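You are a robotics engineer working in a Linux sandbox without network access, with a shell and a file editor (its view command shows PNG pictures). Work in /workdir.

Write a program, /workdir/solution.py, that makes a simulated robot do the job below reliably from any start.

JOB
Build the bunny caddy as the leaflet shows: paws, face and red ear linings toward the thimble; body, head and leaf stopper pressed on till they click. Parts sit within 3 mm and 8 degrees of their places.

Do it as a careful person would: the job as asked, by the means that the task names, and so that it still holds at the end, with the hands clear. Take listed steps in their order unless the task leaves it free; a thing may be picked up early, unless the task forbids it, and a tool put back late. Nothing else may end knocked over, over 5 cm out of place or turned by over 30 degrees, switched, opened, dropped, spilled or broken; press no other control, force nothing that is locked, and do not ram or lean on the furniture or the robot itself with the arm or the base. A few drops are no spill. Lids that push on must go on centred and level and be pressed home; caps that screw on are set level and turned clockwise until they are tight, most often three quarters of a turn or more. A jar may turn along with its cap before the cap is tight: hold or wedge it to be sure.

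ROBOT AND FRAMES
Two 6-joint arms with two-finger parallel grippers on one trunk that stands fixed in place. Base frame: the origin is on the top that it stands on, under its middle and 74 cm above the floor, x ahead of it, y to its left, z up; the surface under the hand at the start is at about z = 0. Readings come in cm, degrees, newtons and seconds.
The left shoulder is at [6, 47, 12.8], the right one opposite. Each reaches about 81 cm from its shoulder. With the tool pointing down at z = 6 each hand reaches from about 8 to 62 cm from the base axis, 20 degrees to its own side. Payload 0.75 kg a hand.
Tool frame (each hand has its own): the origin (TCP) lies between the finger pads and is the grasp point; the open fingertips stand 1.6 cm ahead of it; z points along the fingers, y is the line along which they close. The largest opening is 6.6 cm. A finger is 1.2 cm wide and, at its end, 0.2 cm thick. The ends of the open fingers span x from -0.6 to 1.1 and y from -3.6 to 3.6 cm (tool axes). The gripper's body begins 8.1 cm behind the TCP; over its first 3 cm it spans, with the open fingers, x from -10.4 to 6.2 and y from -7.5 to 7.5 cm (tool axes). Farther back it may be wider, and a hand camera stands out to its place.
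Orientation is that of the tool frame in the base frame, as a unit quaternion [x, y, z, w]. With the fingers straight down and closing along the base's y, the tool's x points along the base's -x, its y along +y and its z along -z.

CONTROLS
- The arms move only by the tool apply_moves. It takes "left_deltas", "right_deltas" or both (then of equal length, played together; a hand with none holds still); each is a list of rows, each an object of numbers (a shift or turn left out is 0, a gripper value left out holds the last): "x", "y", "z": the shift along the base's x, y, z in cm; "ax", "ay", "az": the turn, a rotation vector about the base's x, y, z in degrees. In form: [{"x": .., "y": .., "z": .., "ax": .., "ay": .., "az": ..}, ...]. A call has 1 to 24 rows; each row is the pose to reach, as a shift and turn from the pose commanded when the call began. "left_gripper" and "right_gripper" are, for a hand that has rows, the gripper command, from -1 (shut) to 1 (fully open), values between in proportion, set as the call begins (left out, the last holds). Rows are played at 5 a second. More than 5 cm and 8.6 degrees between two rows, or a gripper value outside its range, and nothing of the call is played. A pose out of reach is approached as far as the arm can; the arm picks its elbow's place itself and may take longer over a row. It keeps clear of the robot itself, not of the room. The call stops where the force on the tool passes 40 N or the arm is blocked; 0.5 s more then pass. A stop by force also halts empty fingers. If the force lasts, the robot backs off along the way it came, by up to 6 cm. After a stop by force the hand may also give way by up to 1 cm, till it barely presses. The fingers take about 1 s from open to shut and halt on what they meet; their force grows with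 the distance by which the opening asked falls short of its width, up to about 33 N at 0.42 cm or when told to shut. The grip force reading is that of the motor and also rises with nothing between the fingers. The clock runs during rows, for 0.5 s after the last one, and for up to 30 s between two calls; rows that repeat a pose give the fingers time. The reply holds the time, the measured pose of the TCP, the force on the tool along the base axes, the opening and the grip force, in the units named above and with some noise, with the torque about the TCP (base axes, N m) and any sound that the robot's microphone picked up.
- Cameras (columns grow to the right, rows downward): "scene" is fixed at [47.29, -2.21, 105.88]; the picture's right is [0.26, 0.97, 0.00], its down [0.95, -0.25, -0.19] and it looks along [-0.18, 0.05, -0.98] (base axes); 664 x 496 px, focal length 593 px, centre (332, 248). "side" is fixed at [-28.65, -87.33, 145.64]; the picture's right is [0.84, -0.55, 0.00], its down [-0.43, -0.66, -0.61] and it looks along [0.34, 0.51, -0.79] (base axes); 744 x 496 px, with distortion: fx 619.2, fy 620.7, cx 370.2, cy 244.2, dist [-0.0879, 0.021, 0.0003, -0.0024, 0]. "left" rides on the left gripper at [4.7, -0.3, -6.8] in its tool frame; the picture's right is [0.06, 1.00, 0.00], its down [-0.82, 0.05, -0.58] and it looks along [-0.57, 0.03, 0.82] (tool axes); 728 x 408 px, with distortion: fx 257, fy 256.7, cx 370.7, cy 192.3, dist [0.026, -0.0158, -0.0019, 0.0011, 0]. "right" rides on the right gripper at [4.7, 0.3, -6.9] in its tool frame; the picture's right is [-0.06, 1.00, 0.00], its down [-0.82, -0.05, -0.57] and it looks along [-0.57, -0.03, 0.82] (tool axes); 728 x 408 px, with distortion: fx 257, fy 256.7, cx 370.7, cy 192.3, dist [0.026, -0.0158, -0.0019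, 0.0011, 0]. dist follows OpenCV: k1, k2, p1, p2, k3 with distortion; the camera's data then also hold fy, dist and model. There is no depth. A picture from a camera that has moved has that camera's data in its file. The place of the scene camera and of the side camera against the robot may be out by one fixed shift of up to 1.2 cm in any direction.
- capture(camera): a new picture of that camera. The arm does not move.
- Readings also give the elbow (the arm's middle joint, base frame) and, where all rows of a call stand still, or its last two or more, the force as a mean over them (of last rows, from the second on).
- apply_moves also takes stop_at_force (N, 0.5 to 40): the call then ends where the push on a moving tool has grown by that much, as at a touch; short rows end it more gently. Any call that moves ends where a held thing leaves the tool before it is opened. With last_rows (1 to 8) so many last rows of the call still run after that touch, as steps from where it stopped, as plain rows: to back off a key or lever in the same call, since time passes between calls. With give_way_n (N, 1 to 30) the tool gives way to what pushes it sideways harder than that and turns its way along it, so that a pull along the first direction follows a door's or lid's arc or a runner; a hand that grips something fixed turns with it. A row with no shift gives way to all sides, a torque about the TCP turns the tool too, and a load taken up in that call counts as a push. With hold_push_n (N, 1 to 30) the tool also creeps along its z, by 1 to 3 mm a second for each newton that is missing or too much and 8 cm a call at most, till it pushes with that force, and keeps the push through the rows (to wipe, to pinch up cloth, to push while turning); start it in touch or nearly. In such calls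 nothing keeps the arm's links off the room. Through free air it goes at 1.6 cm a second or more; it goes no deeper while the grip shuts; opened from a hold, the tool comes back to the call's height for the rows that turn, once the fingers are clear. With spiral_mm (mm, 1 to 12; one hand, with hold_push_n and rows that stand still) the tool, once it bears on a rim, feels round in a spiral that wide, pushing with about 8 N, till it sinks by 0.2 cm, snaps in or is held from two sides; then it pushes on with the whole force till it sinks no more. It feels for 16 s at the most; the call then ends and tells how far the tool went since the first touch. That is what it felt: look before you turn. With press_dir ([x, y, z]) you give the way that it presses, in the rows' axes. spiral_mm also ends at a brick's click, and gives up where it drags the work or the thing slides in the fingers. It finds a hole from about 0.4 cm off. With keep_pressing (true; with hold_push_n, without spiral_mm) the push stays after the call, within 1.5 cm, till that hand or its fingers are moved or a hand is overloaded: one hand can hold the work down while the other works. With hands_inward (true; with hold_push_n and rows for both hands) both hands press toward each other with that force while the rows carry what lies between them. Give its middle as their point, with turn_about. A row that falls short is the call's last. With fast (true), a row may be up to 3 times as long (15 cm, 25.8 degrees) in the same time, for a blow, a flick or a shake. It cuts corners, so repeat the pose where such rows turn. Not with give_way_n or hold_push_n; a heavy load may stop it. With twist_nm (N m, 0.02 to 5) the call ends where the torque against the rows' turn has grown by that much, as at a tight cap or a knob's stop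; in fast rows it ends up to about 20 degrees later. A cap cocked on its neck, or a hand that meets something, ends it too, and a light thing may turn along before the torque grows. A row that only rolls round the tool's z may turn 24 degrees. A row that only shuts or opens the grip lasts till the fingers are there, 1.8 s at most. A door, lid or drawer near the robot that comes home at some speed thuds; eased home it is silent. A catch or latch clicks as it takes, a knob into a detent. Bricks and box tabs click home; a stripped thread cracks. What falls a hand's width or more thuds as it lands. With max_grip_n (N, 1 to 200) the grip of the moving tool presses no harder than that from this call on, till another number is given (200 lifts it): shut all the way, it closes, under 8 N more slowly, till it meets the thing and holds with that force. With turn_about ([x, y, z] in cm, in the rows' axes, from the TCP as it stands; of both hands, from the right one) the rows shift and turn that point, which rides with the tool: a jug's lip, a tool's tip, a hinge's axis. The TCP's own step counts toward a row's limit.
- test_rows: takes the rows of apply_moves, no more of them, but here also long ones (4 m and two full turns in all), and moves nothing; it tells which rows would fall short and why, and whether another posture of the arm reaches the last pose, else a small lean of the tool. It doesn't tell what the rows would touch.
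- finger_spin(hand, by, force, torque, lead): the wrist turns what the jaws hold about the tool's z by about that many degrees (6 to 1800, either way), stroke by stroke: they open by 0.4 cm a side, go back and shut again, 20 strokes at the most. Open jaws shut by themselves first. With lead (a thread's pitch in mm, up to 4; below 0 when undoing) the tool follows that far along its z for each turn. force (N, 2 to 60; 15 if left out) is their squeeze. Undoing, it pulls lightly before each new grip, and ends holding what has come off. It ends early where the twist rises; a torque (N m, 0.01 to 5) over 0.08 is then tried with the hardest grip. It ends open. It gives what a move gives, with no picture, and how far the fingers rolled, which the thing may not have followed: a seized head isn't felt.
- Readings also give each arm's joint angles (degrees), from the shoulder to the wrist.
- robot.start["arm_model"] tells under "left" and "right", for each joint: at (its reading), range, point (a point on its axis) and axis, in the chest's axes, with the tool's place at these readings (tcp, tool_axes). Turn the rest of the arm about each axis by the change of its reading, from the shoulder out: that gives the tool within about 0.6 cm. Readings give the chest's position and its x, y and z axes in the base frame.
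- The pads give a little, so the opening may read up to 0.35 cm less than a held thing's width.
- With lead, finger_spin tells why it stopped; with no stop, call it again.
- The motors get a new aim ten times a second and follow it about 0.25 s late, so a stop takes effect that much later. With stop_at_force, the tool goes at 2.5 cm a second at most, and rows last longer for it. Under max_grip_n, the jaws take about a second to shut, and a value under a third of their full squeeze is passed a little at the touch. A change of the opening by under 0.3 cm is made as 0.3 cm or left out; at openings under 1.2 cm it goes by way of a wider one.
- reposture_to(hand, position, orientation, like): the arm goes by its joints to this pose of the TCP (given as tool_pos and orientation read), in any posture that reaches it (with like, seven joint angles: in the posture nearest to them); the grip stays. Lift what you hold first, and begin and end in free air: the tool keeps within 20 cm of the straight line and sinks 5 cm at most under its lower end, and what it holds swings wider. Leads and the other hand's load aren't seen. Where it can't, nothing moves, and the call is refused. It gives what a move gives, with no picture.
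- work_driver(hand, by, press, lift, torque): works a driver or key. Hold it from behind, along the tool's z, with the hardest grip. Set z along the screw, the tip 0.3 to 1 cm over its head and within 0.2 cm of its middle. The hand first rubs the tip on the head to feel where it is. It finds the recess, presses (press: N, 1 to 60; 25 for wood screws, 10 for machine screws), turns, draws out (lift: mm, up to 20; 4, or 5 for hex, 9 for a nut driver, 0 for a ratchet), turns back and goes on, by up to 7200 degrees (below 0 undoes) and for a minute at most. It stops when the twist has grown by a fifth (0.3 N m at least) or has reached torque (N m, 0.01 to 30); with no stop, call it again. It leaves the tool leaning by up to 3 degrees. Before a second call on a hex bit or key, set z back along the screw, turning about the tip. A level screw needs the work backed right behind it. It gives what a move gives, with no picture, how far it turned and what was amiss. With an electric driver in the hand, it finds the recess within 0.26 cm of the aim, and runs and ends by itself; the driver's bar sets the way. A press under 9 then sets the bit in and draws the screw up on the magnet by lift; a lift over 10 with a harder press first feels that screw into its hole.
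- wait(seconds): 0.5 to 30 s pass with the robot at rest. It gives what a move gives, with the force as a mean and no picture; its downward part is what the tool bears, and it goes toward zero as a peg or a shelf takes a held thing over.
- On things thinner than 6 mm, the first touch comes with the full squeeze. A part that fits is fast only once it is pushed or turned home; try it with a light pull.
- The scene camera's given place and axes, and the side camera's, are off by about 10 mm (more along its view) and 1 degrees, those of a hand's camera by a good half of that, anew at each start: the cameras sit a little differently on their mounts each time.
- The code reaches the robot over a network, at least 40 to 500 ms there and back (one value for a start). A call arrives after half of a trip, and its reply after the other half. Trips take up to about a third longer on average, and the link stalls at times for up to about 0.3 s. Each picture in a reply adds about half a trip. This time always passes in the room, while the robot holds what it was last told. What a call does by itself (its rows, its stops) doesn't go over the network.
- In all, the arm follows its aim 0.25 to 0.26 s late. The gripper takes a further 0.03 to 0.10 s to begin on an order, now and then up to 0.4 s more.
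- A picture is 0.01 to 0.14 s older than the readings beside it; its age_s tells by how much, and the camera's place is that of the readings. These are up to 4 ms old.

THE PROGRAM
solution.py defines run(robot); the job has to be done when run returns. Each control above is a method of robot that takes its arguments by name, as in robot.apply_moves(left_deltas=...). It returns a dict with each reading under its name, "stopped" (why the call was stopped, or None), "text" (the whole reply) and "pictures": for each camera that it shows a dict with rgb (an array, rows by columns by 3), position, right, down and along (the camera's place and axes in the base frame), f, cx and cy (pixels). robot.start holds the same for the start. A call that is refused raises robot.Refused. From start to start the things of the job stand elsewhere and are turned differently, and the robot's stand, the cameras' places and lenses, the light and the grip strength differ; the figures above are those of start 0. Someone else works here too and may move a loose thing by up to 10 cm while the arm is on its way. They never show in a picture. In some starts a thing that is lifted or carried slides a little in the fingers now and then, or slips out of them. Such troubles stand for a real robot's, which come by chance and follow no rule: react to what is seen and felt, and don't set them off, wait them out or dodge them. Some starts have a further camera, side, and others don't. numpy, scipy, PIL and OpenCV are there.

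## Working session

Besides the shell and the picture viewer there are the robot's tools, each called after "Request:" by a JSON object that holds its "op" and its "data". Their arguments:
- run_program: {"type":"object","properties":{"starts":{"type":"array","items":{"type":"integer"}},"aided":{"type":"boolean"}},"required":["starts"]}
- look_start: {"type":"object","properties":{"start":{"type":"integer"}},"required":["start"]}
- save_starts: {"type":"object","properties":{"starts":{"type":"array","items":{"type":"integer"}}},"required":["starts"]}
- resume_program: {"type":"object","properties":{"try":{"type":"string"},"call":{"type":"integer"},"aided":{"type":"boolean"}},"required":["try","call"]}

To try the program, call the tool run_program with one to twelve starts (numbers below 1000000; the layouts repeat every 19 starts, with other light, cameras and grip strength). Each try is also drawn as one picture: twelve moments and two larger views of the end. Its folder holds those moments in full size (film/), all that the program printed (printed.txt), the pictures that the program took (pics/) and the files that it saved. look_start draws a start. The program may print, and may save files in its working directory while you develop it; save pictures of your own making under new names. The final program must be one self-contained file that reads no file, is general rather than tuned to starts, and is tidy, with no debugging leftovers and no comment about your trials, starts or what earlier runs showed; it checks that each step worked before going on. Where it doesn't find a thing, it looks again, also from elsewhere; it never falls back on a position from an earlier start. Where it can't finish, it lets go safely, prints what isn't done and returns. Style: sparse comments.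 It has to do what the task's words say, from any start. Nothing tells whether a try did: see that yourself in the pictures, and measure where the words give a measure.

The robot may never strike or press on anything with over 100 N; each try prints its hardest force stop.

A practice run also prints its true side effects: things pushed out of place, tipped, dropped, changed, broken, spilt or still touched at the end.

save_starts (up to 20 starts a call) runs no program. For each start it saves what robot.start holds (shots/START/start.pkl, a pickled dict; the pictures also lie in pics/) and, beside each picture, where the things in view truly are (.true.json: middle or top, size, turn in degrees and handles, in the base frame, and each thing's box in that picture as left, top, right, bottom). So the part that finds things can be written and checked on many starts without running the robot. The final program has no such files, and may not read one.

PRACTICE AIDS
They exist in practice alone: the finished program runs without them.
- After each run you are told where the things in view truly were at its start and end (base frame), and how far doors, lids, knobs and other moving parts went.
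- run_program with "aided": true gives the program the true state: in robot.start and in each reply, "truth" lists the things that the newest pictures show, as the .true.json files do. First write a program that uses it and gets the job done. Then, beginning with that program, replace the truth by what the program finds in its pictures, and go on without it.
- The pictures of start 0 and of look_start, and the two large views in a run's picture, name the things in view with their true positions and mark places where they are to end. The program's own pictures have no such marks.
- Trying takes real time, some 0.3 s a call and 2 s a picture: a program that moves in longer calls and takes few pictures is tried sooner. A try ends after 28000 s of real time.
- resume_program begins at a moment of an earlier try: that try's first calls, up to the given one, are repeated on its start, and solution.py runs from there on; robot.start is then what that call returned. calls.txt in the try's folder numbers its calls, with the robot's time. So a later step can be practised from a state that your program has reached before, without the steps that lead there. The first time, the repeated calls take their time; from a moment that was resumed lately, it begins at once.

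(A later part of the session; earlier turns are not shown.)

```bash
cd /workdir && cat job.py main.py
```

```text
from grip import *


# ---------------------------------------------------------------- the job

SEEN, EMPTY = 0.3, 0.2
MOUTH = grid((-1.2, 1.2), (-1.2, 1.2), (-1, 0, 0.6))


def play_of(part):
    """How far the part may be from its known pose; the pads leave it little play across their faces."""
    tilt = {EAR: 1, HEAD: 5}.get(part.shape, 2.5)
    return np.array([0.4, 0.06, 0.4, tilt, 8, tilt] if part.holder else [0.5, 0.5, 0.5, 8, 8, 8])


class Job:
    def __init__(self, robot):
        self.rig = Rig(robot)
        self.scout = Scout(self.rig)
        self.base, self.parts = self.scout.base, self.scout.parts
        self.done = []
        self.mishaps = (Trouble, robot.Refused, ValueError, IndexError)

    # Looking

    def confirm(self, part, views):
        """Refines the part's pose in fresh views; forgets it if the last of them doesn't show it there."""
        before, others = part.pose, self.scout.others(part)
        score = settle_pose(part, views, others)
        T = part.pose if part.faced else spun_like(part.pose, before)
        last = Fit({part: LOOSE / 100}, views[-1:], others, (3, 2)).score[part]
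        part.pose = T
        if score < 0.22 or last < 0.12 or self.afloat(part) > 0.8:
            part.pose = before
            self.scout.forget(part)
            raise Trouble(f'the {part.name} is not where it was')

    def follow_base(self, before, apart=()):
        for part in self.done:
            if part not in apart:
                part.pose = self.base.pose @ inv(before) @ part.pose

    def measure(self, part, views):
        """Fits the part, the base and what the part goes on together; tells the part's score."""
        give = {part: play_of(part), self.base: FLAT * [0.5, 0.5, 1, 1, 1, 0.5]}
        if part.on is not self.base:
            give[part.on] = np.array([0.3, 0.3, 0.05, 1.5, 1.5, 3])
        before = {thing: thing.pose for thing in give}
        fit = Fit(give, views, self.scout.others(*give), (10, 7, 5, 3, 2, 2), (0.08, 0.25))
        if fit.score[self.base] < 0.25 and fit.count[self.base] > 40:
            for thing in give:
                thing.pose = before[thing]
            self.scout.find_base()
            self.follow_base(before[self.base])
            return None
        self.follow_base(before[self.base], give)
        if fit.score[part] < SEEN:
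            part.pose = before[part]
        elif not part.faced:
            part.pose = spun_like(part.pose, before[part])
        return fit.score[part]

    def side_views(self, arm, part, probes):
        views = []
        for spans in (((11, 20), (12, 55)), ((11, 28), (8, 80))):
            while len(views) < 2:
                view = self.rig.watch(arm, probes, [view.eye for view in views], (part, part.on), *spans)
                if view is None:
                    break
                views.append(view)
        return views

    def regard(self, part, views):
        """Finds how the part sits in the fingers; with several views, also after it slid far. Tells if it is seen."""
        held, tool, others = part.pose, part.holder.tool(), self.scout.others(part)

        def refined(T):
            part.pose = T
            return Fit({part: play_of(part)}, views, others, (10, 7, 5, 3, 2), STILL).score[part], part.pose

        found = [(SEEN, held), refined(held)]
        if len(views) > 1:
            steps = np.arange(-1.8, 1.9, 0.3)
            poses = tool @ pose(PAD_X * X_AXIS + 0.5 * UP, ry(np.arange(-54, 55, 9))) @ shifted(held, -PAD_X * X_AXIS - 0.5 * UP)
            solids = [(thing.shape, thing.pose) for thing in others]
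            shifts = grid(steps, [0], steps) @ tool[:3, :3].T
            found.append(refined(inv(tool) @ best_match(part.shape, poses, shifts, views, solids)))
        score, T = max(found, key=lambda pair: pair[0])
        part.pose = T if part.faced else spun_like(T, held)
        return score > SEEN

    def check_grip(self, part):
        rig, arm = self.rig, part.holder
        rig.relax(arm)
        own = rig.capture(arm)
        if not self.regard(part, [own]):
            probes = at(part.placed(rig.tools()), part.shape.probes)
            self.regard(part, self.side_views(rig.other(arm), part, probes) + [own])
            rig.park(rig.other(arm))

    def seat_guess(self, part, views):
        """Puts the part on its seat, as high and, if it has play there, as slanted as it looks."""
        turned = part.goal @ pose(R=rz(azimuth((inv(part.goal) @ part.pose)[:3, 0])))
        slants = (-6, -3, 0, 3, 6) if part.shape is EAR else [0]
        poses = [turned @ pose(UP * 0.6, turn(slant)) @ pose(-UP * 0.6) for slant in grid(slants, slants, [0])]
        shifts = np.arange(0, part.depth, 0.4)[:, None] * turned[:3, 2]
        solids = [(thing.shape, thing.pose) for thing in self.scout.others(part)]
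        scores = match(part.shape, poses, shifts, views, solids) - 0.04 * shifts.any(1)
        i, j = np.unravel_index(scores.argmax(), scores.shape)
        part.pose = shifted(poses[i], shifts[j])

    def inspect(self, part, views):
        """Measures how the part sits; takes a closer look before it finds fault."""
        rig = self.rig
        self.seat_guess(part, views)
        if (self.measure(part, views) or 0) > SEEN and part.in_place():
            return
        views = []
        for arm in rig.arms:
            rig.park(rig.other(arm))
            views += self.side_views(arm, part, at(part.goal, part.shape.probes))
        self.seat_guess(part, views)
        if (self.measure(part, views) or 0) < SEEN:
            self.scout.forget(part)

    # Handling

    def afloat(self, part):
        """How far the part seems to be above what it rests on; below zero, how deep in it."""
        points = at(part.pose, part.shape.cloud)
        return min(points[:, 2].min(), gaps(self.rig.solids((part,)), points, 0).min())

    def socketed(self, part):
        return part.engaged() or (self.afloat(part) < -0.4 and angle(part.pose[:3, 2], UP) < 25)

    def grounded(self, part):
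        """The part's pose, raised out of whatever it seems to sink into."""
        return part.pose if self.socketed(part) else shifted(part.pose, UP * np.clip(-self.afloat(part), 0, 0.4))

    def opening(self, arm, tool, width, most, part):
        """The widest opening, up to most beyond width, that keeps the fingers clear."""
        choices = np.minimum(width + np.linspace(most, TIGHT, 4), WIDEST)
        clear = self.rig.clearance(arm, np.tile(arm.joints(tool), (4, 1)), choices, (part,), alone=True)
        return choices[(clear >= min(0.4, clear[-1] - 0.05)).argmax()]

    def pick(self, grips, move):
        """Takes the part up; tells False if it lies too differently from what the move was planned for."""
        rig, part, arm = self.rig, grips.part, move.arm
        rig.park(rig.other(arm))
        grip, width = inv(self.grounded(part)) @ move.pick, grips.width[move.kind]
        ready = move.pick @ pose(-UP * STANDOFF)
        view = rig.watch(arm, at(part.pose, part.shape.probes), [at(ready, arm.mount[:3, 3])], (part,))
        gap = self.opening(arm, move.pick, width, 1.9, part)
        rig.narrow(arm, min(gap, arm.gap))
        rig.travel(arm, arm.joints(ready))
        rig.relax(arm, gap, rows=3)
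        self.confirm(part, [view] * (view is not None) + [rig.capture(arm)])
        tool = self.grounded(part) @ grip
        change = offset(tool, move.pick)
        if norm(change[:3]) > 0.7 or norm(change[3:]) > 8:
            return False
        grips.tried.append(tool)
        for back, tolerance in ((2.6, ROUGH), (0.6, SNUG), (0, SNUG)):
            rig.servo(arm, tool @ pose(-UP * back), tolerance, rounds=3)
            if norm(at(tool, -UP * back) - arm.tool()[:3, 3]) > 0.6:
                arm.anchor(rig.slide(arm, tool @ pose(-UP * STANDOFF)))
                raise Trouble(f'the hand did not get to the {part.name}')
        rig.relax(arm, 0, rows=4)
        self.feel(arm, part, width)
        rise = part.goal[:3, 2] * (part.depth + 1.5) if part.engaged() else UP * LIFT
        move.rests = [part.pose] * (not self.socketed(part))
        move.rests[:0] = [move.place @ inv(grip)] * (not move.seating)
        held, contact = inv(arm.tool()) @ part.pose, UP * grips.height[move.kind]
        R = held[:3, :3]
        if part.shape is not HEAD:
            R = swing(R @ grip[:3, 1], Y_AXIS) @ R
        part.pose, part.holder, arm.load = pose(at(held, contact) * [1, 0, 1] - R @ contact, R), arm, part
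        arm.anchor(rig.slide(arm, shifted(arm.tool(), rise)))
        self.feel(arm, part, width)
        return True

    def feel(self, arm, part, width):
        """Makes sure that what the fingers hold is as wide as the part."""
        if not max(width - 0.6, EMPTY) < arm.gap < width + 0.35:
            self.let_go(arm, part)
            self.scout.forget(part)
            raise Trouble(f'the fingers do not hold the {part.name}')

    def let_go(self, arm, part):
        """Opens the hand and draws it back."""
        rig = self.rig
        part.pose, part.holder, arm.load = part.placed(rig.tools()), None, None
        rig.relax(arm, rows=2)
        rig.relax(arm, self.opening(arm, arm.tool(), arm.gap + 0.2, 1.4, part), rows=3)
        arm.anchor(rig.slide(arm, arm.tool() @ pose(-UP * STANDOFF)))

    @staticmethod
    def over(part, goal, like, rise=0):
        """The tool pose, near like, that holds the part at goal moved by rise."""
        return shifted(goal if part.faced else spun_like(goal, like @ part.pose), rise) @ inv(part.pose)

    def put_down(self, grips, choices):
        """Sets the held part down at the first of these poses that the grip allows, else on any bare place."""
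        rig, part, arm = self.rig, grips.part, grips.part.holder
        as_held = [rz(a) @ part.placed(rig.tools())[:3, :3] for a in range(0, 360, 45)]
        spots = list(self.scout.spots(part))
        anywhere = (part.resting(spot, R) for turns in (stable(part), as_held) for spot in spots for R in turns)
        blocked = []
        for rest in chain(choices, anywhere):
            (score,), (like,) = grips.held().rate(arm, rest)
            if score == -np.inf or any(norm(rest[:3, 3] - place) < 6 for place in blocked):
                continue
            rig.park(rig.other(arm))
            rig.travel(arm, arm.joints(self.over(part, rest, like, UP * LIFT)))
            self.check_grip(part)
            rig.servo(arm, self.over(part, rest, like, UP * 1.9), ROUGH, rounds=1)
            if rig.sink(arm, self.over(part, rest, like), UP, np.zeros(3), 0.2, -0.35, 4) < 0.7:
                return self.let_go(arm, part)
            blocked.append(rest[:3, 3])
            arm.anchor(rig.slide(arm, shifted(arm.tool(), UP * LIFT)))
        raise Trouble(f'there is no place to put the {part.name} down')

    def insert(self, grips, like):
        """Sets the held part on its seat; tells whether it went in."""
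        rig, part = self.rig, grips.part
        arm, near = part.holder, False

        def above(height):
            return self.over(part, part.goal, like, part.goal[:3, 2] * height)

        for _ in range(6):
            if not near:
                rig.park(rig.other(arm))
                rig.travel(arm, arm.joints(above(part.depth + LIFT)))
                self.check_grip(part)
            if rig.clearance(arm, arm.joints(above(0)), without=(part,), alone=True) < -0.15:
                (score,), (like,) = grips.held().rate(arm, part.goal, seating=True)
                if score == -np.inf:
                    return False
                near = False
                continue
            rig.servo(arm, above(part.depth + 1.1), ROUGH, rounds=2)
            rig.relax(arm)
            probes = np.vstack([at(part.placed(rig.tools()), part.shape.probes), at(part.goal, MOUTH + UP * part.depth)])
            views = self.side_views(rig.other(arm), part, probes) + [rig.capture(arm)]
            aimed, score = above(0), self.measure(part, views)
            near = score is not None
            if near and score < SEEN and not self.regard(part, views):
                return False
            change = offset(above(0), aimed)
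            if not near or score < SEEN or norm(change[:3]) > 0.9 or norm(change[3:]) > 7:
                continue
            rig.heard.clear()
            grips.tried.append(above(0))
            if rig.sink(arm, above(0), part.goal[:3, 2], part.pose[:3, 3], part.depth, -0.35, 6) < 0.65 * part.depth:
                self.let_go(arm, part)
                part.clicked, part.presses = part.clicks and rig.clicked(), 0
                self.inspect(part, [rig.capture(arm) for arm in rig.arms])
                return True
        return False

    def press(self, part):
        """Presses on the part's top with shut fingertips till it clicks."""
        rig = self.rig
        toward, tilt, roll = grid(np.arange(0, 360, 15), np.arange(0, 51, 5), (0, 180)).T
        tip = np.c_[PAD_X + 0.4 * np.cos(np.radians(roll)) * np.minimum(tilt / 10, 1), 0 * tilt, 1.6 + 0 * tilt]
        tools = pose(at(part.pose, UP * part.shape.high[2]), leaning(toward, tilt, roll)) @ pose(-tip)
        scores = []
        for arm in rig.arms:
            q = arm.joints(np.stack([shifted(tools, UP * h) for h in (-0.5, LIFT)]))
            clear = rig.clearance(arm, q[0], 0, (part,), alone=True)
            scores.append(np.minimum(arm.chain.room(q).min(0), 20) - tilt / 2 + 15 * np.minimum(clear, 0.8) - 99 * (clear < 0.2))
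        side, best = np.unravel_index(np.argmax(scores + rig.random.uniform(0, 1, np.shape(scores))), np.shape(scores))
        arm, tool = rig.arms[side], tools[best]
        rig.park(rig.other(arm))
        rig.narrow(arm, 0)
        rig.travel(arm, arm.joints(shifted(tool, UP * LIFT)))
        rig.servo(arm, shifted(tool, UP * 1.1), ROUGH, tip[best], 2)
        rig.heard.clear()
        rig.sink(arm, tool, UP, tip[best], 0.15, -0.7, 3)
        if not rig.clicked():
            rig.push(arm, tip[best])
        rig.relax(arm, rows=2)
        arm.anchor(rig.slide(arm, shifted(tool, UP * LIFT)))
        part.clicked, part.presses = rig.clicked(), part.presses + 1
        self.inspect(part, [rig.capture(arm) for arm in rig.arms])

    # The steps

    def advance(self, grips):
        """Does the next thing that the part needs; tells whether it needs nothing more."""
        part = grips.part
        if part.holder:
            self.put_down(grips, [])
        elif part.pose is None:
            self.scout.find(part)
        elif part.clicked and part.engaged():
            return True
        elif not part.in_place():
            move = plan(grips, self.grounded(part), self.scout.spots(part))
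            if move is None:
                self.scout.forget(part)
                raise Trouble(f'no grip was found for the {part.name}')
            if self.pick(grips, move) and not (move.seating and self.insert(grips, move.place)):
                self.put_down(grips, move.rests)
                grips.detours += not move.seating
        elif part.clicks and part.presses < 4:
            self.press(part)
        else:
            return True
        return False

    def recover(self):
        """Takes stock after a mishap: the arms stop pressing, and what has left a hand counts as lost."""
        for arm in self.rig.arms:
            self.rig.relax(arm, rows=5)
            if arm.load and arm.gap < EMPTY:
                self.scout.forget(arm.load)

    def mount(self, part):
        grips, reasons = Grips(self.rig, part), ['it would not go home']
        for _ in range(30):
            try:
                if self.advance(grips):
                    return self.done.append(part)
            except self.mishaps as mishap:
                reasons.append(str(mishap))
                self.recover()
                if reasons.count(reasons[-1]) > (1 if 'not found' in reasons[-1] else 4):
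                    break
        raise Trouble(f'gave up on the {part.name}: {reasons[-1]}')

    def review(self):
        """Looks the whole caddy over and takes back what no longer sits in its place."""
        rig, views = self.rig, []
        probes = np.vstack([at(part.goal, part.shape.probes[:2]) for part in self.parts])
        for arm in rig.arms:
            rig.park(rig.other(arm))
            for _ in range(2):
                view = rig.watch(arm, probes, [view.eye for view in views], self.parts, (20, 30), (25, 65))
                views += [view] * (view is not None)
        for part in self.parts:
            if part.on.pose is not None:
                self.inspect(part, views)
            if part.on.pose is None or part.pose is None or not part.in_place():
                self.done.remove(part)

    def build(self):
        for _ in range(3):
            for part in self.parts:
                if part not in self.done:
                    self.mount(part)
            self.review()
            if len(self.done) == len(self.parts):
                return

    def withdraw(self):
        for arm in self.rig.arms:
            for _ in range(3):
                try:
                    self.recover()
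                    if arm.load:
                        self.put_down(Grips(self.rig, arm.load), [])
                    self.rig.park(arm)
                    break
                except self.mishaps as mishap:
                    print('While withdrawing:', mishap)
from job import *


def run(robot):
    job = Job(robot)
    try:
        job.scout.survey()
        job.build()
    except job.mishaps as mishap:
        print('Stopped:', mishap)
    job.withdraw()
    missing = [part.name for part in job.parts if part not in job.done or part.clicks != part.clicked]
    print('Not done: ' + ', '.join(missing) if missing else 'The caddy is built.')
```

Request:
{"op": "run_program", "data": {"starts": [16,46,40,41,36,20,24,25,26], "aided": true}}

```text
start 16: the program ran to its end; ended at 1495 s after 820 calls; force stops 0; side effects: none; picture: runs/020_start16/film.png
truly, at the start (base frame, cm): caddy base middle [28.9, -8.4, 3.7], turned -84.0 degrees; bunny collar middle [30.3, 21.5, 1.3], turned -85.0 degrees; wooden ear middle [38.6, 25.2, 4.4], turned -85.0 degrees; wooden ear middle [39.1, 18.2, 4.4], turned -85.0 degrees; pincushion middle [42.3, -49.9, 2.6], turned 40.0 degrees; wooden spool middle [42.6, -15.8, 2.1], turned 57.0 degrees; thimble middle [48.9, -44.6, 1.1], turned 141.0 degrees; carrot needle tube middle [25.4, -39.6, 4.0], turned -75.0 degrees; bunny body middle [46.8, 12.2, 2.0], turned 16.0 degrees; bunny head middle [15.8, 33.2, 2.4], turned -70.0 degrees; leaf stopper middle [16.4, -35.4, 0.8], turned 169.0 degrees; bunny parts board middle [31.9, 21.1, 1.1], turned -85.0 degrees; caddy notions parts board middle [29.6, -38.8, 1.2], turned -87.0 degrees
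truly, at the end (base frame, cm): caddy base middle [28.8, -8.4, 3.7], turned -84.0 degrees; bunny collar middle [30.6, -8.3, 9.0], turned 124.0 degrees; wooden ear middle [30.8, -10.2, 16.1], turned -85.0 degrees; wooden ear middle [30.5, -6.3, 16.1], turned -84.0 degrees; pincushion middle [26.9, -1.4, 3.6], turned -14.0 degrees; wooden spool middle [31.7, -15.6, 4.4], turned -76.0 degrees; thimble middle [24.8, -9.9, 3.4], turned -104.0 degrees; carrot needle tube middle [26.0, -15.9, 3.9], turned 50.0 degrees; bunny body middle [31.1, -8.2, 6.5], turned -85.0 degrees; bunny head middle [30.6, -8.2, 11.8], turned -85.0 degrees; leaf stopper middle [26.0, -15.9, 7.9], turned 84.0 degrees; caddy notions parts board middle [29.6, -38.8, 1.2], turned -87.0 degrees; bunny parts board middle [31.8, 21.1, 1.1], turned -85.0 degrees; doll quilt middle [34.1, -63.2, 1.9], its own corners [[31.7, -67.5, 0.1], [25.2, -62.1, 0.1], [47.2, -63.3, 0.1], [42.4, -74.7, 0.1]], 26% lying open
done 10 calls 820 pics 142

start 46: the program ran to its end; ended at 1593 s after 927 calls; force stops 0; side effects: none; picture: runs/020_start46/film.png
truly, at the start (base frame, cm): caddy base middle [26.7, 8.9, 3.7], turned -98.0 degrees; bunny collar middle [27.1, 36.0, 1.3], turned -90.0 degrees; wooden ear middle [35.6, 39.0, 4.4], turned -90.0 degrees; wooden ear middle [35.6, 32.0, 4.4], turned -90.0 degrees; pincushion middle [24.7, -36.4, 2.0], turned 25.0 degrees; wooden spool middle [42.0, -24.3, 2.1], turned 68.0 degrees; thimble middle [35.8, -31.2, 1.9], turned -34.0 degrees; carrot needle tube middle [18.2, -4.6, 1.1], turned -167.0 degrees; bunny body middle [23.0, 53.4, 2.0], turned 104.0 degrees; bunny head middle [41.5, 21.0, 2.4], turned -9.0 degrees; leaf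 stopper middle [14.9, -2.7, 0.8], turned -177.0 degrees; caddy notions parts board middle [26.7, -20.2, 1.2], turned -92.0 degrees; bunny parts board middle [28.6, 35.5, 1.1], turned -90.0 degrees; leaflet middle [56.9, 10.7, 13.3], turned -88.0 degrees; doll quilt middle [29.1, -48.2, 1.9], its own corners [[26.7, -52.5, 0.1], [20.2, -47.1, 0.1], [42.3, -48.2, 0.1], [37.5, -59.7, 0.1]], 26% lying open
truly, at the end (base frame, cm): caddy base middle [26.5, 8.9, 3.7], turned -100.0 degrees; bunny collar middle [28.2, 8.7, 9.0], turned -62.0 degrees; wooden ear middle [28.6, 10.6, 16.1], turned -101.0 degrees; wooden ear middle [27.8, 6.7, 16.1], turned -100.0 degrees; pincushion middle [26.5, 16.2, 3.6], turned -107.0 degrees; wooden spool middle [27.4, 1.3, 4.4], turned -13.0 degrees; thimble middle [22.1, 8.5, 3.4], turned 138.0 degrees; carrot needle tube middle [21.7, 2.5, 3.9], turned 142.0 degrees; bunny body middle [28.7, 8.6, 6.5], turned -100.0 degrees; bunny head middle [28.2, 8.6, 11.8], turned 79.0 degrees; leaf stopper middle [21.7, 2.5, 7.9], turned 105.0 degrees; doll quilt middle [29.1, -48.2, 1.9], its own corners [[26.7, -52.5, 0.1], [20.2, -47.1, 0.1], [42.3, -48.2, 0.1], [37.5, -59.7, 0.1]], 26% lying open; bunny parts board middle [28.6, 35.5, 1.1], turned -90.0 degrees; caddy notions parts board middle [26.7, -20.3, 1.2], turned -92.0 degrees
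done 10 calls 927 pics 158

start 40: the program ran to its end; ended at 1118 s after 606 calls; force stops 0; side effects: bn thimble is still touched; picture: runs/020_start40/film.png
truly, at the start (base frame, cm): caddy base middle [31.7, 0.5, 3.7], turned -102.0 degrees; bunny collar middle [33.3, 30.8, 1.3], turned -89.0 degrees; wooden ear middle [41.7, 33.9, 4.4], turned -89.0 degrees; wooden ear middle [41.8, 26.9, 4.4], turned -89.0 degrees; pincushion middle [43.3, -16.1, 2.8], turned -8.0 degrees; wooden spool middle [33.4, -42.7, 2.1], turned 134.0 degrees; thimble middle [47.9, -1.1, 1.1], turned -61.0 degrees; carrot needle tube middle [13.4, -7.7, 3.2], turned 70.0 degrees; bunny body middle [36.5, 17.9, 2.8], turned -9.0 degrees; bunny head middle [38.3, 41.2, 3.2], turned -2.0 degrees; leaf stopper middle [41.9, -35.0, 1.6], turned -93.0 degrees; caddy notions parts board middle [33.6, -26.5, 1.2], turned -90.0 degrees; bunny parts board middle [34.8, 30.3, 1.1], turned -89.0 degrees; leaflet middle [61.3, 4.0, 13.3], turned -91.0 degrees; doll quilt middle [34.1, -53.2, 1.9], its own corners [[31.7, -57.5, 0.1], [25.2, -52.1, 0.1], [47.2, -53.3, 0.1], [42.4, -64.7, 0.1]], 26% lying open
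truly, at the end (base frame, cm): caddy base middle [33.7, 0.4, 3.7], turned -97.0 degrees; bunny collar middle [35.5, 0.2, 9.0], turned -15.0 degrees; wooden ear middle [35.2, -1.7, 16.2], turned -96.0 degrees; wooden ear middle [35.6, 2.2, 16.1], turned -96.0 degrees; pincushion middle [43.3, -16.1, 2.8], turned -8.0 degrees; wooden spool middle [33.4, -42.7, 2.1], turned 134.0 degrees; thimble middle [20.2, 9.2, 6.8], turned -23.0 degrees; carrot needle tube middle [13.4, -7.7, 3.2], turned 70.0 degrees; bunny body middle [36.0, 0.1, 6.5], turned -96.0 degrees; bunny head middle [35.4, 0.2, 11.8], turned -96.0 degrees; leaf stopper middle [41.9, -35.0, 1.6], turned -93.0 degrees; bunny parts board middle [34.4, 30.3, 1.1], turned -89.0 degrees; caddy notions parts board middle [33.6, -26.5, 1.2], turned -90.0 degrees; leaflet middle [61.3, 4.0, 13.3], turned -91.0 degrees
Stopped: gave up on the thimble: the right arm cannot reach there
While withdrawing: the right arm cannot reach there
While withdrawing: the right arm was stopped: stopped in row 11 (right hand): the arm was blocked; the commanded pose is now the measured one
While withdrawing: the right arm cannot reach there
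done 5 calls 606 pics 114

start 41: the program ran to its end; ended at 1400 s after 780 calls; force stops 0; side effects: none; picture: runs/020_start41/film.png
truly, at the start (base frame, cm): caddy base middle [34.5, 2.6, 3.7], turned -84.0 degrees; bunny collar middle [32.5, 33.5, 1.3], turned -103.0 degrees; wooden ear middle [41.5, 34.5, 4.4], turned -103.0 degrees; wooden ear middle [39.9, 27.7, 4.4], turned -103.0 degrees; pincushion middle [20.9, -37.8, 2.8], turned -162.0 degrees; wooden spool middle [15.3, -22.3, 1.6], turned -90.0 degrees; thimble middle [27.1, -15.5, 1.9], turned 39.0 degrees; carrot needle tube middle [56.8, -26.1, 3.2], turned -161.0 degrees; bunny body middle [37.8, 42.4, 2.8], turned -35.0 degrees; bunny head middle [21.1, -4.2, 2.4], turned -37.0 degrees; leaf stopper middle [37.9, -33.2, 1.6], turned 107.0 degrees; caddy notions parts board middle [29.9, -25.5, 1.2], turned -85.0 degrees; leaflet middle [59.9, 2.3, 13.3], turned -89.0 degrees; bunny parts board middle [33.9, 32.7, 1.1], turned -103.0 degrees
truly, at the end (base frame, cm): caddy base middle [34.4, 2.7, 3.7], turned -85.0 degrees; bunny collar middle [36.2, 2.9, 9.0], turned -83.0 degrees; wooden ear middle [36.3, 0.9, 16.1], turned -85.0 degrees; wooden ear middle [36.1, 4.8, 16.1], turned -85.0 degrees; pincushion middle [32.5, 9.6, 3.6], turned -24.0 degrees; wooden spool middle [37.3, -4.4, 4.4], turned 61.0 degrees; thimble middle [30.2, 1.1, 3.4], turned -172.0 degrees; carrot needle tube middle [31.5, -4.8, 3.9], turned -100.0 degrees; bunny body middle [36.7, 2.9, 6.5], turned -86.0 degrees; bunny head middle [36.2, 2.8, 11.8], turned -85.0 degrees; leaf stopper middle [31.5, -4.8, 7.9], turned -63.0 degrees; bunny parts board middle [33.5, 32.9,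 1.1], turned -103.0 degrees; doll quilt middle [34.1, -53.2, 1.9], its own corners [[31.7, -57.5, 0.1], [25.2, -52.1, 0.1], [47.3, -53.2, 0.1], [42.5, -64.7, 0.1]], 26% lying open; caddy notions parts board middle [29.9, -25.5, 1.2], turned -85.0 degrees
done 10 calls 780 pics 139

start 36: the program ran to its end; ended at 1699 s after 937 calls; force stops 0; side effects: none; picture: runs/020_start36/film.png
truly, at the start (base frame, cm): caddy base middle [34.8, 3.7, 3.7], turned -93.0 degrees; bunny collar middle [30.5, 33.2, 1.3], turned -86.0 degrees; wooden ear middle [38.8, 36.8, 4.4], turned -86.0 degrees; wooden ear middle [39.2, 29.8, 4.4], turned -86.0 degrees; pincushion middle [21.7, -18.4, 2.6], turned 13.0 degrees; wooden spool middle [49.3, -22.4, 2.1], turned -76.0 degrees; thimble middle [23.4, -40.9, 1.1], turned -60.0 degrees; carrot needle tube middle [22.3, -3.7, 3.2], turned 99.0 degrees; bunny body middle [19.0, 14.2, 2.0], turned -84.0 degrees; bunny head middle [42.3, 15.7, 2.2], turned -16.0 degrees; leaf stopper middle [43.4, -17.7, 1.6], turned 31.0 degrees; caddy notions parts board middle [33.6, -26.5, 1.2], turned -90.0 degrees; leaflet middle [59.1, 4.9, 13.3], turned -92.0 degrees; bunny parts board middle [32.0, 32.8, 1.1], turned -86.0 degrees; doll quilt middle [34.1, -53.2, 1.9], its own corners [[31.7, -57.5, 0.1], [25.2, -52.1, 0.1], [47.3, -53.2, 0.1], [42.5, -64.7, 0.1]], 26% lying open
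truly, at the end (base frame, cm): caddy base middle [34.7, 3.3, 3.7], turned -95.0 degrees; bunny collar middle [36.5, 3.1, 9.0], turned -79.0 degrees; wooden ear middle [36.7, 5.1, 16.1], turned -95.0 degrees; wooden ear middle [36.2, 1.2, 16.1], turned -96.0 degrees; pincushion middle [34.0, 10.5, 3.6], turned -137.0 degrees; wooden spool middle [36.2, -4.3, 4.4], turned 60.0 degrees; thimble middle [30.4, 2.4, 3.4], turned 74.0 degrees; carrot needle tube middle [30.5, -3.6, 3.9], turned -43.0 degrees; bunny body middle [36.9, 3.1, 6.5], turned -95.0 degrees; bunny head middle [36.4, 3.1, 11.8], turned -96.0 degrees; leaf stopper middle [30.5, -3.6, 7.9], turned 163.0 degrees; bunny parts board middle [31.4, 33.0, 1.1], turned -86.0 degrees; doll quilt middle [34.1, -53.2, 1.9], its own corners [[31.7, -57.5, 0.1], [25.2, -52.1, 0.1], [47.3, -53.2, 0.1], [42.5, -64.7, 0.1]], 26% lying open; caddy notions parts board middle [33.6, -26.5, 1.2], turned -90.0 degrees
done 10 calls 937 pics 160

start 20: the program ran to its end; ended at 1376 s after 748 calls; force stops 0; side effects: none; picture: runs/020_start20/film.png
truly, at the start (base frame, cm): caddy base middle [26.7, 2.9, 3.7], turned -98.0 degrees; bunny collar middle [29.0, 33.6, 1.3], turned -85.0 degrees; wooden ear middle [37.2, 37.4, 4.4], turned -85.0 degrees; wooden ear middle [37.8, 30.4, 4.4], turned -85.0 degrees; pincushion middle [39.7, -2.2, 2.0], turned 31.0 degrees; wooden spool middle [26.9, -33.7, 2.9], turned 126.0 degrees; thimble middle [31.2, -45.5, 1.1], turned 41.0 degrees; carrot needle tube middle [41.7, 11.9, 3.2], turned -154.0 degrees; bunny body middle [16.2, 24.1, 2.0], turned -153.0 degrees; bunny head middle [21.7, 48.2, 2.4], turned 151.0 degrees; leaf stopper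 middle [13.8, -17.8, 0.8], turned 81.0 degrees; caddy notions parts board middle [27.7, -25.5, 1.2], turned -90.0 degrees; bunny parts board middle [30.5, 33.3, 1.1], turned -85.0 degrees; leaflet middle [56.7, -1.5, 13.3], turned -87.0 degrees; doll quilt middle [29.1, -53.2, 1.9], its own corners [[26.7, -57.5, 0.1], [20.2, -52.1, 0.1], [42.2, -53.3, 0.1], [37.4, -64.7, 0.1]], 26% lying open
truly, at the end (base frame, cm): caddy base middle [26.7, 2.6, 3.7], turned -98.0 degrees; bunny collar middle [28.4, 2.3, 9.0], turned 96.0 degrees; wooden ear middle [28.8, 4.2, 16.1], turned -98.0 degrees; wooden ear middle [28.2, 0.3, 16.1], turned -98.0 degrees; pincushion middle [26.6, 9.8, 3.6], turned 100.0 degrees; wooden spool middle [27.8, -5.0, 4.4], turned -43.0 degrees; thimble middle [22.3, 1.9, 3.4], turned 164.0 degrees; carrot needle tube middle [22.1, -4.1, 3.9], turned -13.0 degrees; bunny body middle [29.0, 2.2, 6.5], turned -98.0 degrees; bunny head middle [28.5, 2.3, 11.8], turned -98.0 degrees; leaf stopper middle [22.1, -4.1, 7.9], turned -111.0 degrees; bunny parts board middle [30.2, 33.3, 1.1], turned -84.0 degrees; doll quilt middle [29.1, -53.2, 1.9], its own corners [[26.7, -57.5, 0.1], [20.2, -52.1, 0.1], [42.2, -53.3, 0.1], [37.4, -64.7, 0.1]], 26% lying open; caddy notions parts board middle [27.7, -25.5, 1.2], turned -90.0 degrees
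done 10 calls 748 pics 127

start 24: the program ran to its end; ended at 1226 s after 739 calls; force stops 0; side effects: none; picture: runs/020_start24/film.png
truly, at the start (base frame, cm): caddy base middle [30.9, 0.7, 3.7], turned -73.0 degrees; bunny collar middle [29.3, 33.2, 1.3], turned -96.0 degrees; wooden ear middle [38.1, 35.3, 4.4], turned -96.0 degrees; wooden ear middle [37.4, 28.3, 4.4], turned -96.0 degrees; pincushion middle [33.3, -16.1, 2.4], turned 52.0 degrees; wooden spool middle [22.1, -42.4, 2.5], turned 7.0 degrees; thimble middle [3.7, -7.2, 1.1], turned 88.0 degrees; carrot needle tube middle [20.4, -36.2, 4.0], turned -179.0 degrees; bunny body middle [12.8, 15.0, 2.0], turned 124.0 degrees; bunny head middle [10.7, 23.2, 2.4], turned -106.0 degrees; leaf stopper middle [41.1, -34.7, 1.4], turned -38.0 degrees; caddy notions parts board middle [29.9, -29.6, 1.2], turned -95.0 degrees; bunny parts board middle [30.8, 32.5, 1.1], turned -96.0 degrees; leaflet middle [56.0, -0.2, 13.3], turned -88.0 degrees; doll quilt middle [29.1, -53.2, 1.9], its own corners [[26.7, -57.5, 0.1], [20.2, -52.1, 0.1], [42.2, -53.3, 0.1], [37.4, -64.7, 0.1]], 26% lying open
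truly, at the end (base frame, cm): caddy base middle [30.7, 0.7, 3.7], turned -73.0 degrees; bunny collar middle [32.4, 1.3, 9.0], turned -74.0 degrees; wooden ear middle [33.0, -0.7, 16.2], turned -72.0 degrees; wooden ear middle [31.9, 3.0, 16.2], turned -72.0 degrees; pincushion middle [27.5, 7.3, 3.6], turned -15.0 degrees; wooden spool middle [35.1, -5.7, 4.4], turned -118.0 degrees; thimble middle [27.1, -1.8, 3.4], turned -80.0 degrees; carrot needle tube middle [29.4, -7.3, 3.9], turned -45.0 degrees; bunny body middle [32.9, 1.4, 6.5], turned -72.0 degrees; bunny head middle [32.5, 1.2, 11.9], turned -73.0 degrees; leaf stopper middle [29.4, -7.3, 7.9], turned -49.0 degrees; bunny parts board middle [30.3, 32.5, 1.1], turned -96.0 degrees; caddy notions parts board middle [29.9, -29.6, 1.2], turned -95.0 degrees; doll quilt middle [29.1, -53.2, 1.9], its own corners [[26.7, -57.5, 0.1], [20.2, -52.1, 0.1], [42.2, -53.3, 0.1], [37.4, -64.7, 0.1]], 26% lying open
done 10 calls 739 pics 128

start 25: the program ran to its end; ended at 1236 s after 727 calls; force stops 0; side effects: none; picture: runs/020_start25/film.png
truly, at the start (base frame, cm): caddy base middle [33.4, 2.5, 3.7], turned -88.0 degrees; bunny collar middle [30.2, 28.2, 1.3], turned -92.0 degrees; wooden ear middle [38.8, 31.0, 4.4], turned -92.0 degrees; wooden ear middle [38.6, 24.0, 4.4], turned -92.0 degrees; pincushion middle [18.9, -3.1, 2.0], turned -97.0 degrees; wooden spool middle [44.2, -11.2, 2.1], turned 165.0 degrees; thimble middle [47.1, 3.4, 1.1], turned -52.0 degrees; carrot needle tube middle [13.3, -11.7, 3.2], turned -92.0 degrees; bunny body middle [17.8, 15.5, 2.0], turned -169.0 degrees; bunny head middle [48.1, 30.7, 2.4], turned -63.0 degrees; leaf stopper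 middle [19.4, -31.8, 0.8], turned 158.0 degrees; bunny parts board middle [31.7, 27.7, 1.1], turned -92.0 degrees; caddy notions parts board middle [33.6, -28.0, 1.2], turned -92.0 degrees; leaflet middle [62.4, -0.4, 13.3], turned -90.0 degrees
truly, at the end (base frame, cm): caddy base middle [33.1, 2.7, 3.7], turned -90.0 degrees; bunny collar middle [34.9, 2.7, 9.0], turned 172.0 degrees; wooden ear middle [34.9, 0.7, 16.2], turned -89.0 degrees; wooden ear middle [34.8, 4.6, 16.1], turned -90.0 degrees; pincushion middle [32.0, 9.9, 3.6], turned 3.0 degrees; wooden spool middle [35.3, -4.7, 4.4], turned 176.0 degrees; thimble middle [28.9, 1.5, 3.4], turned 25.0 degrees; carrot needle tube middle [29.5, -4.5, 3.9], turned 68.0 degrees; bunny body middle [35.4, 2.7, 6.5], turned -90.0 degrees; bunny head middle [34.9, 2.7, 11.8], turned 91.0 degrees; leaf stopper middle [29.5, -4.6, 7.9], turned -105.0 degrees; bunny parts board middle [31.7, 27.7, 1.1], turned -92.0 degrees; doll quilt middle [34.1, -53.2, 1.9], its own corners [[31.7, -57.5, 0.1], [25.2, -52.1, 0.1], [47.2, -53.3, 0.1], [42.4, -64.7, 0.1]], 26% lying open; caddy notions parts board middle [33.6, -28.0, 1.2], turned -92.0 degrees
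done 10 calls 727 pics 127

start 26: the program ran to its end; ended at 1562 s after 805 calls; force stops 0; side effects: none; picture: runs/020_start26/film.png
truly, at the start (base frame, cm): caddy base middle [33.1, 0.3, 3.7], turned -81.0 degrees; bunny collar middle [30.0, 28.7, 1.3], turned -80.0 degrees; wooden ear middle [37.8, 33.2, 4.4], turned -80.0 degrees; wooden ear middle [39.0, 26.3, 4.4], turned -80.0 degrees; pincushion middle [36.0, -15.8, 2.8], turned -87.0 degrees; wooden spool middle [35.3, -40.3, 2.9], turned 139.0 degrees; thimble middle [28.3, -43.2, 0.9], turned 8.0 degrees; carrot needle tube middle [21.4, -1.7, 3.2], turned 174.0 degrees; bunny body middle [37.0, 41.1, 3.0], turned 28.0 degrees; bunny head middle [43.9, 21.0, 3.2], turned 134.0 degrees; leaf stopper middle [18.7, -29.8, 1.6], turned 165.0 degrees; bunny parts board middle [31.5, 28.5, 1.1], turned -80.0 degrees; caddy notions parts board middle [29.4, -29.4, 1.2], turned -77.0 degrees; leaflet middle [61.3, -0.1, 13.3], turned -92.0 degrees; doll quilt middle [34.1, -53.2, 1.9], its own corners [[31.7, -57.5, 0.1], [25.2, -52.1, 0.1], [47.3, -53.2, 0.1], [42.5, -64.7, 0.1]], 26% lying open
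truly, at the end (base frame, cm): caddy base middle [32.9, 0.1, 3.7], turned -83.0 degrees; bunny collar middle [34.7, 0.3, 9.0], turned 99.0 degrees; wooden ear middle [34.8, -1.6, 16.1], turned -85.0 degrees; wooden ear middle [34.6, 2.3, 16.1], turned -84.0 degrees; pincushion middle [30.9, 7.0, 3.6], turned -152.0 degrees; wooden spool middle [36.0, -6.9, 4.4], turned 81.0 degrees; thimble middle [29.0, -1.5, 3.4], turned -105.0 degrees; carrot needle tube middle [30.3, -7.5, 3.9], turned -5.0 degrees; bunny body middle [35.2, 0.4, 6.5], turned -86.0 degrees; bunny head middle [34.7, 0.3, 11.8], turned -85.0 degrees; leaf stopper middle [30.3, -7.5, 7.9], turned -72.0 degrees; bunny parts board middle [31.4, 28.5, 1.1], turned -79.0 degrees; caddy notions parts board middle [29.4, -29.3, 1.2], turned -78.0 degrees; doll quilt middle [34.1, -53.2, 1.9], its own corners [[31.7, -57.5, 0.1], [25.2, -52.1, 0.1], [47.3, -53.2, 0.1], [42.5, -64.7, 0.1]], 26% lying open
done 10 calls 805 pics 136
```

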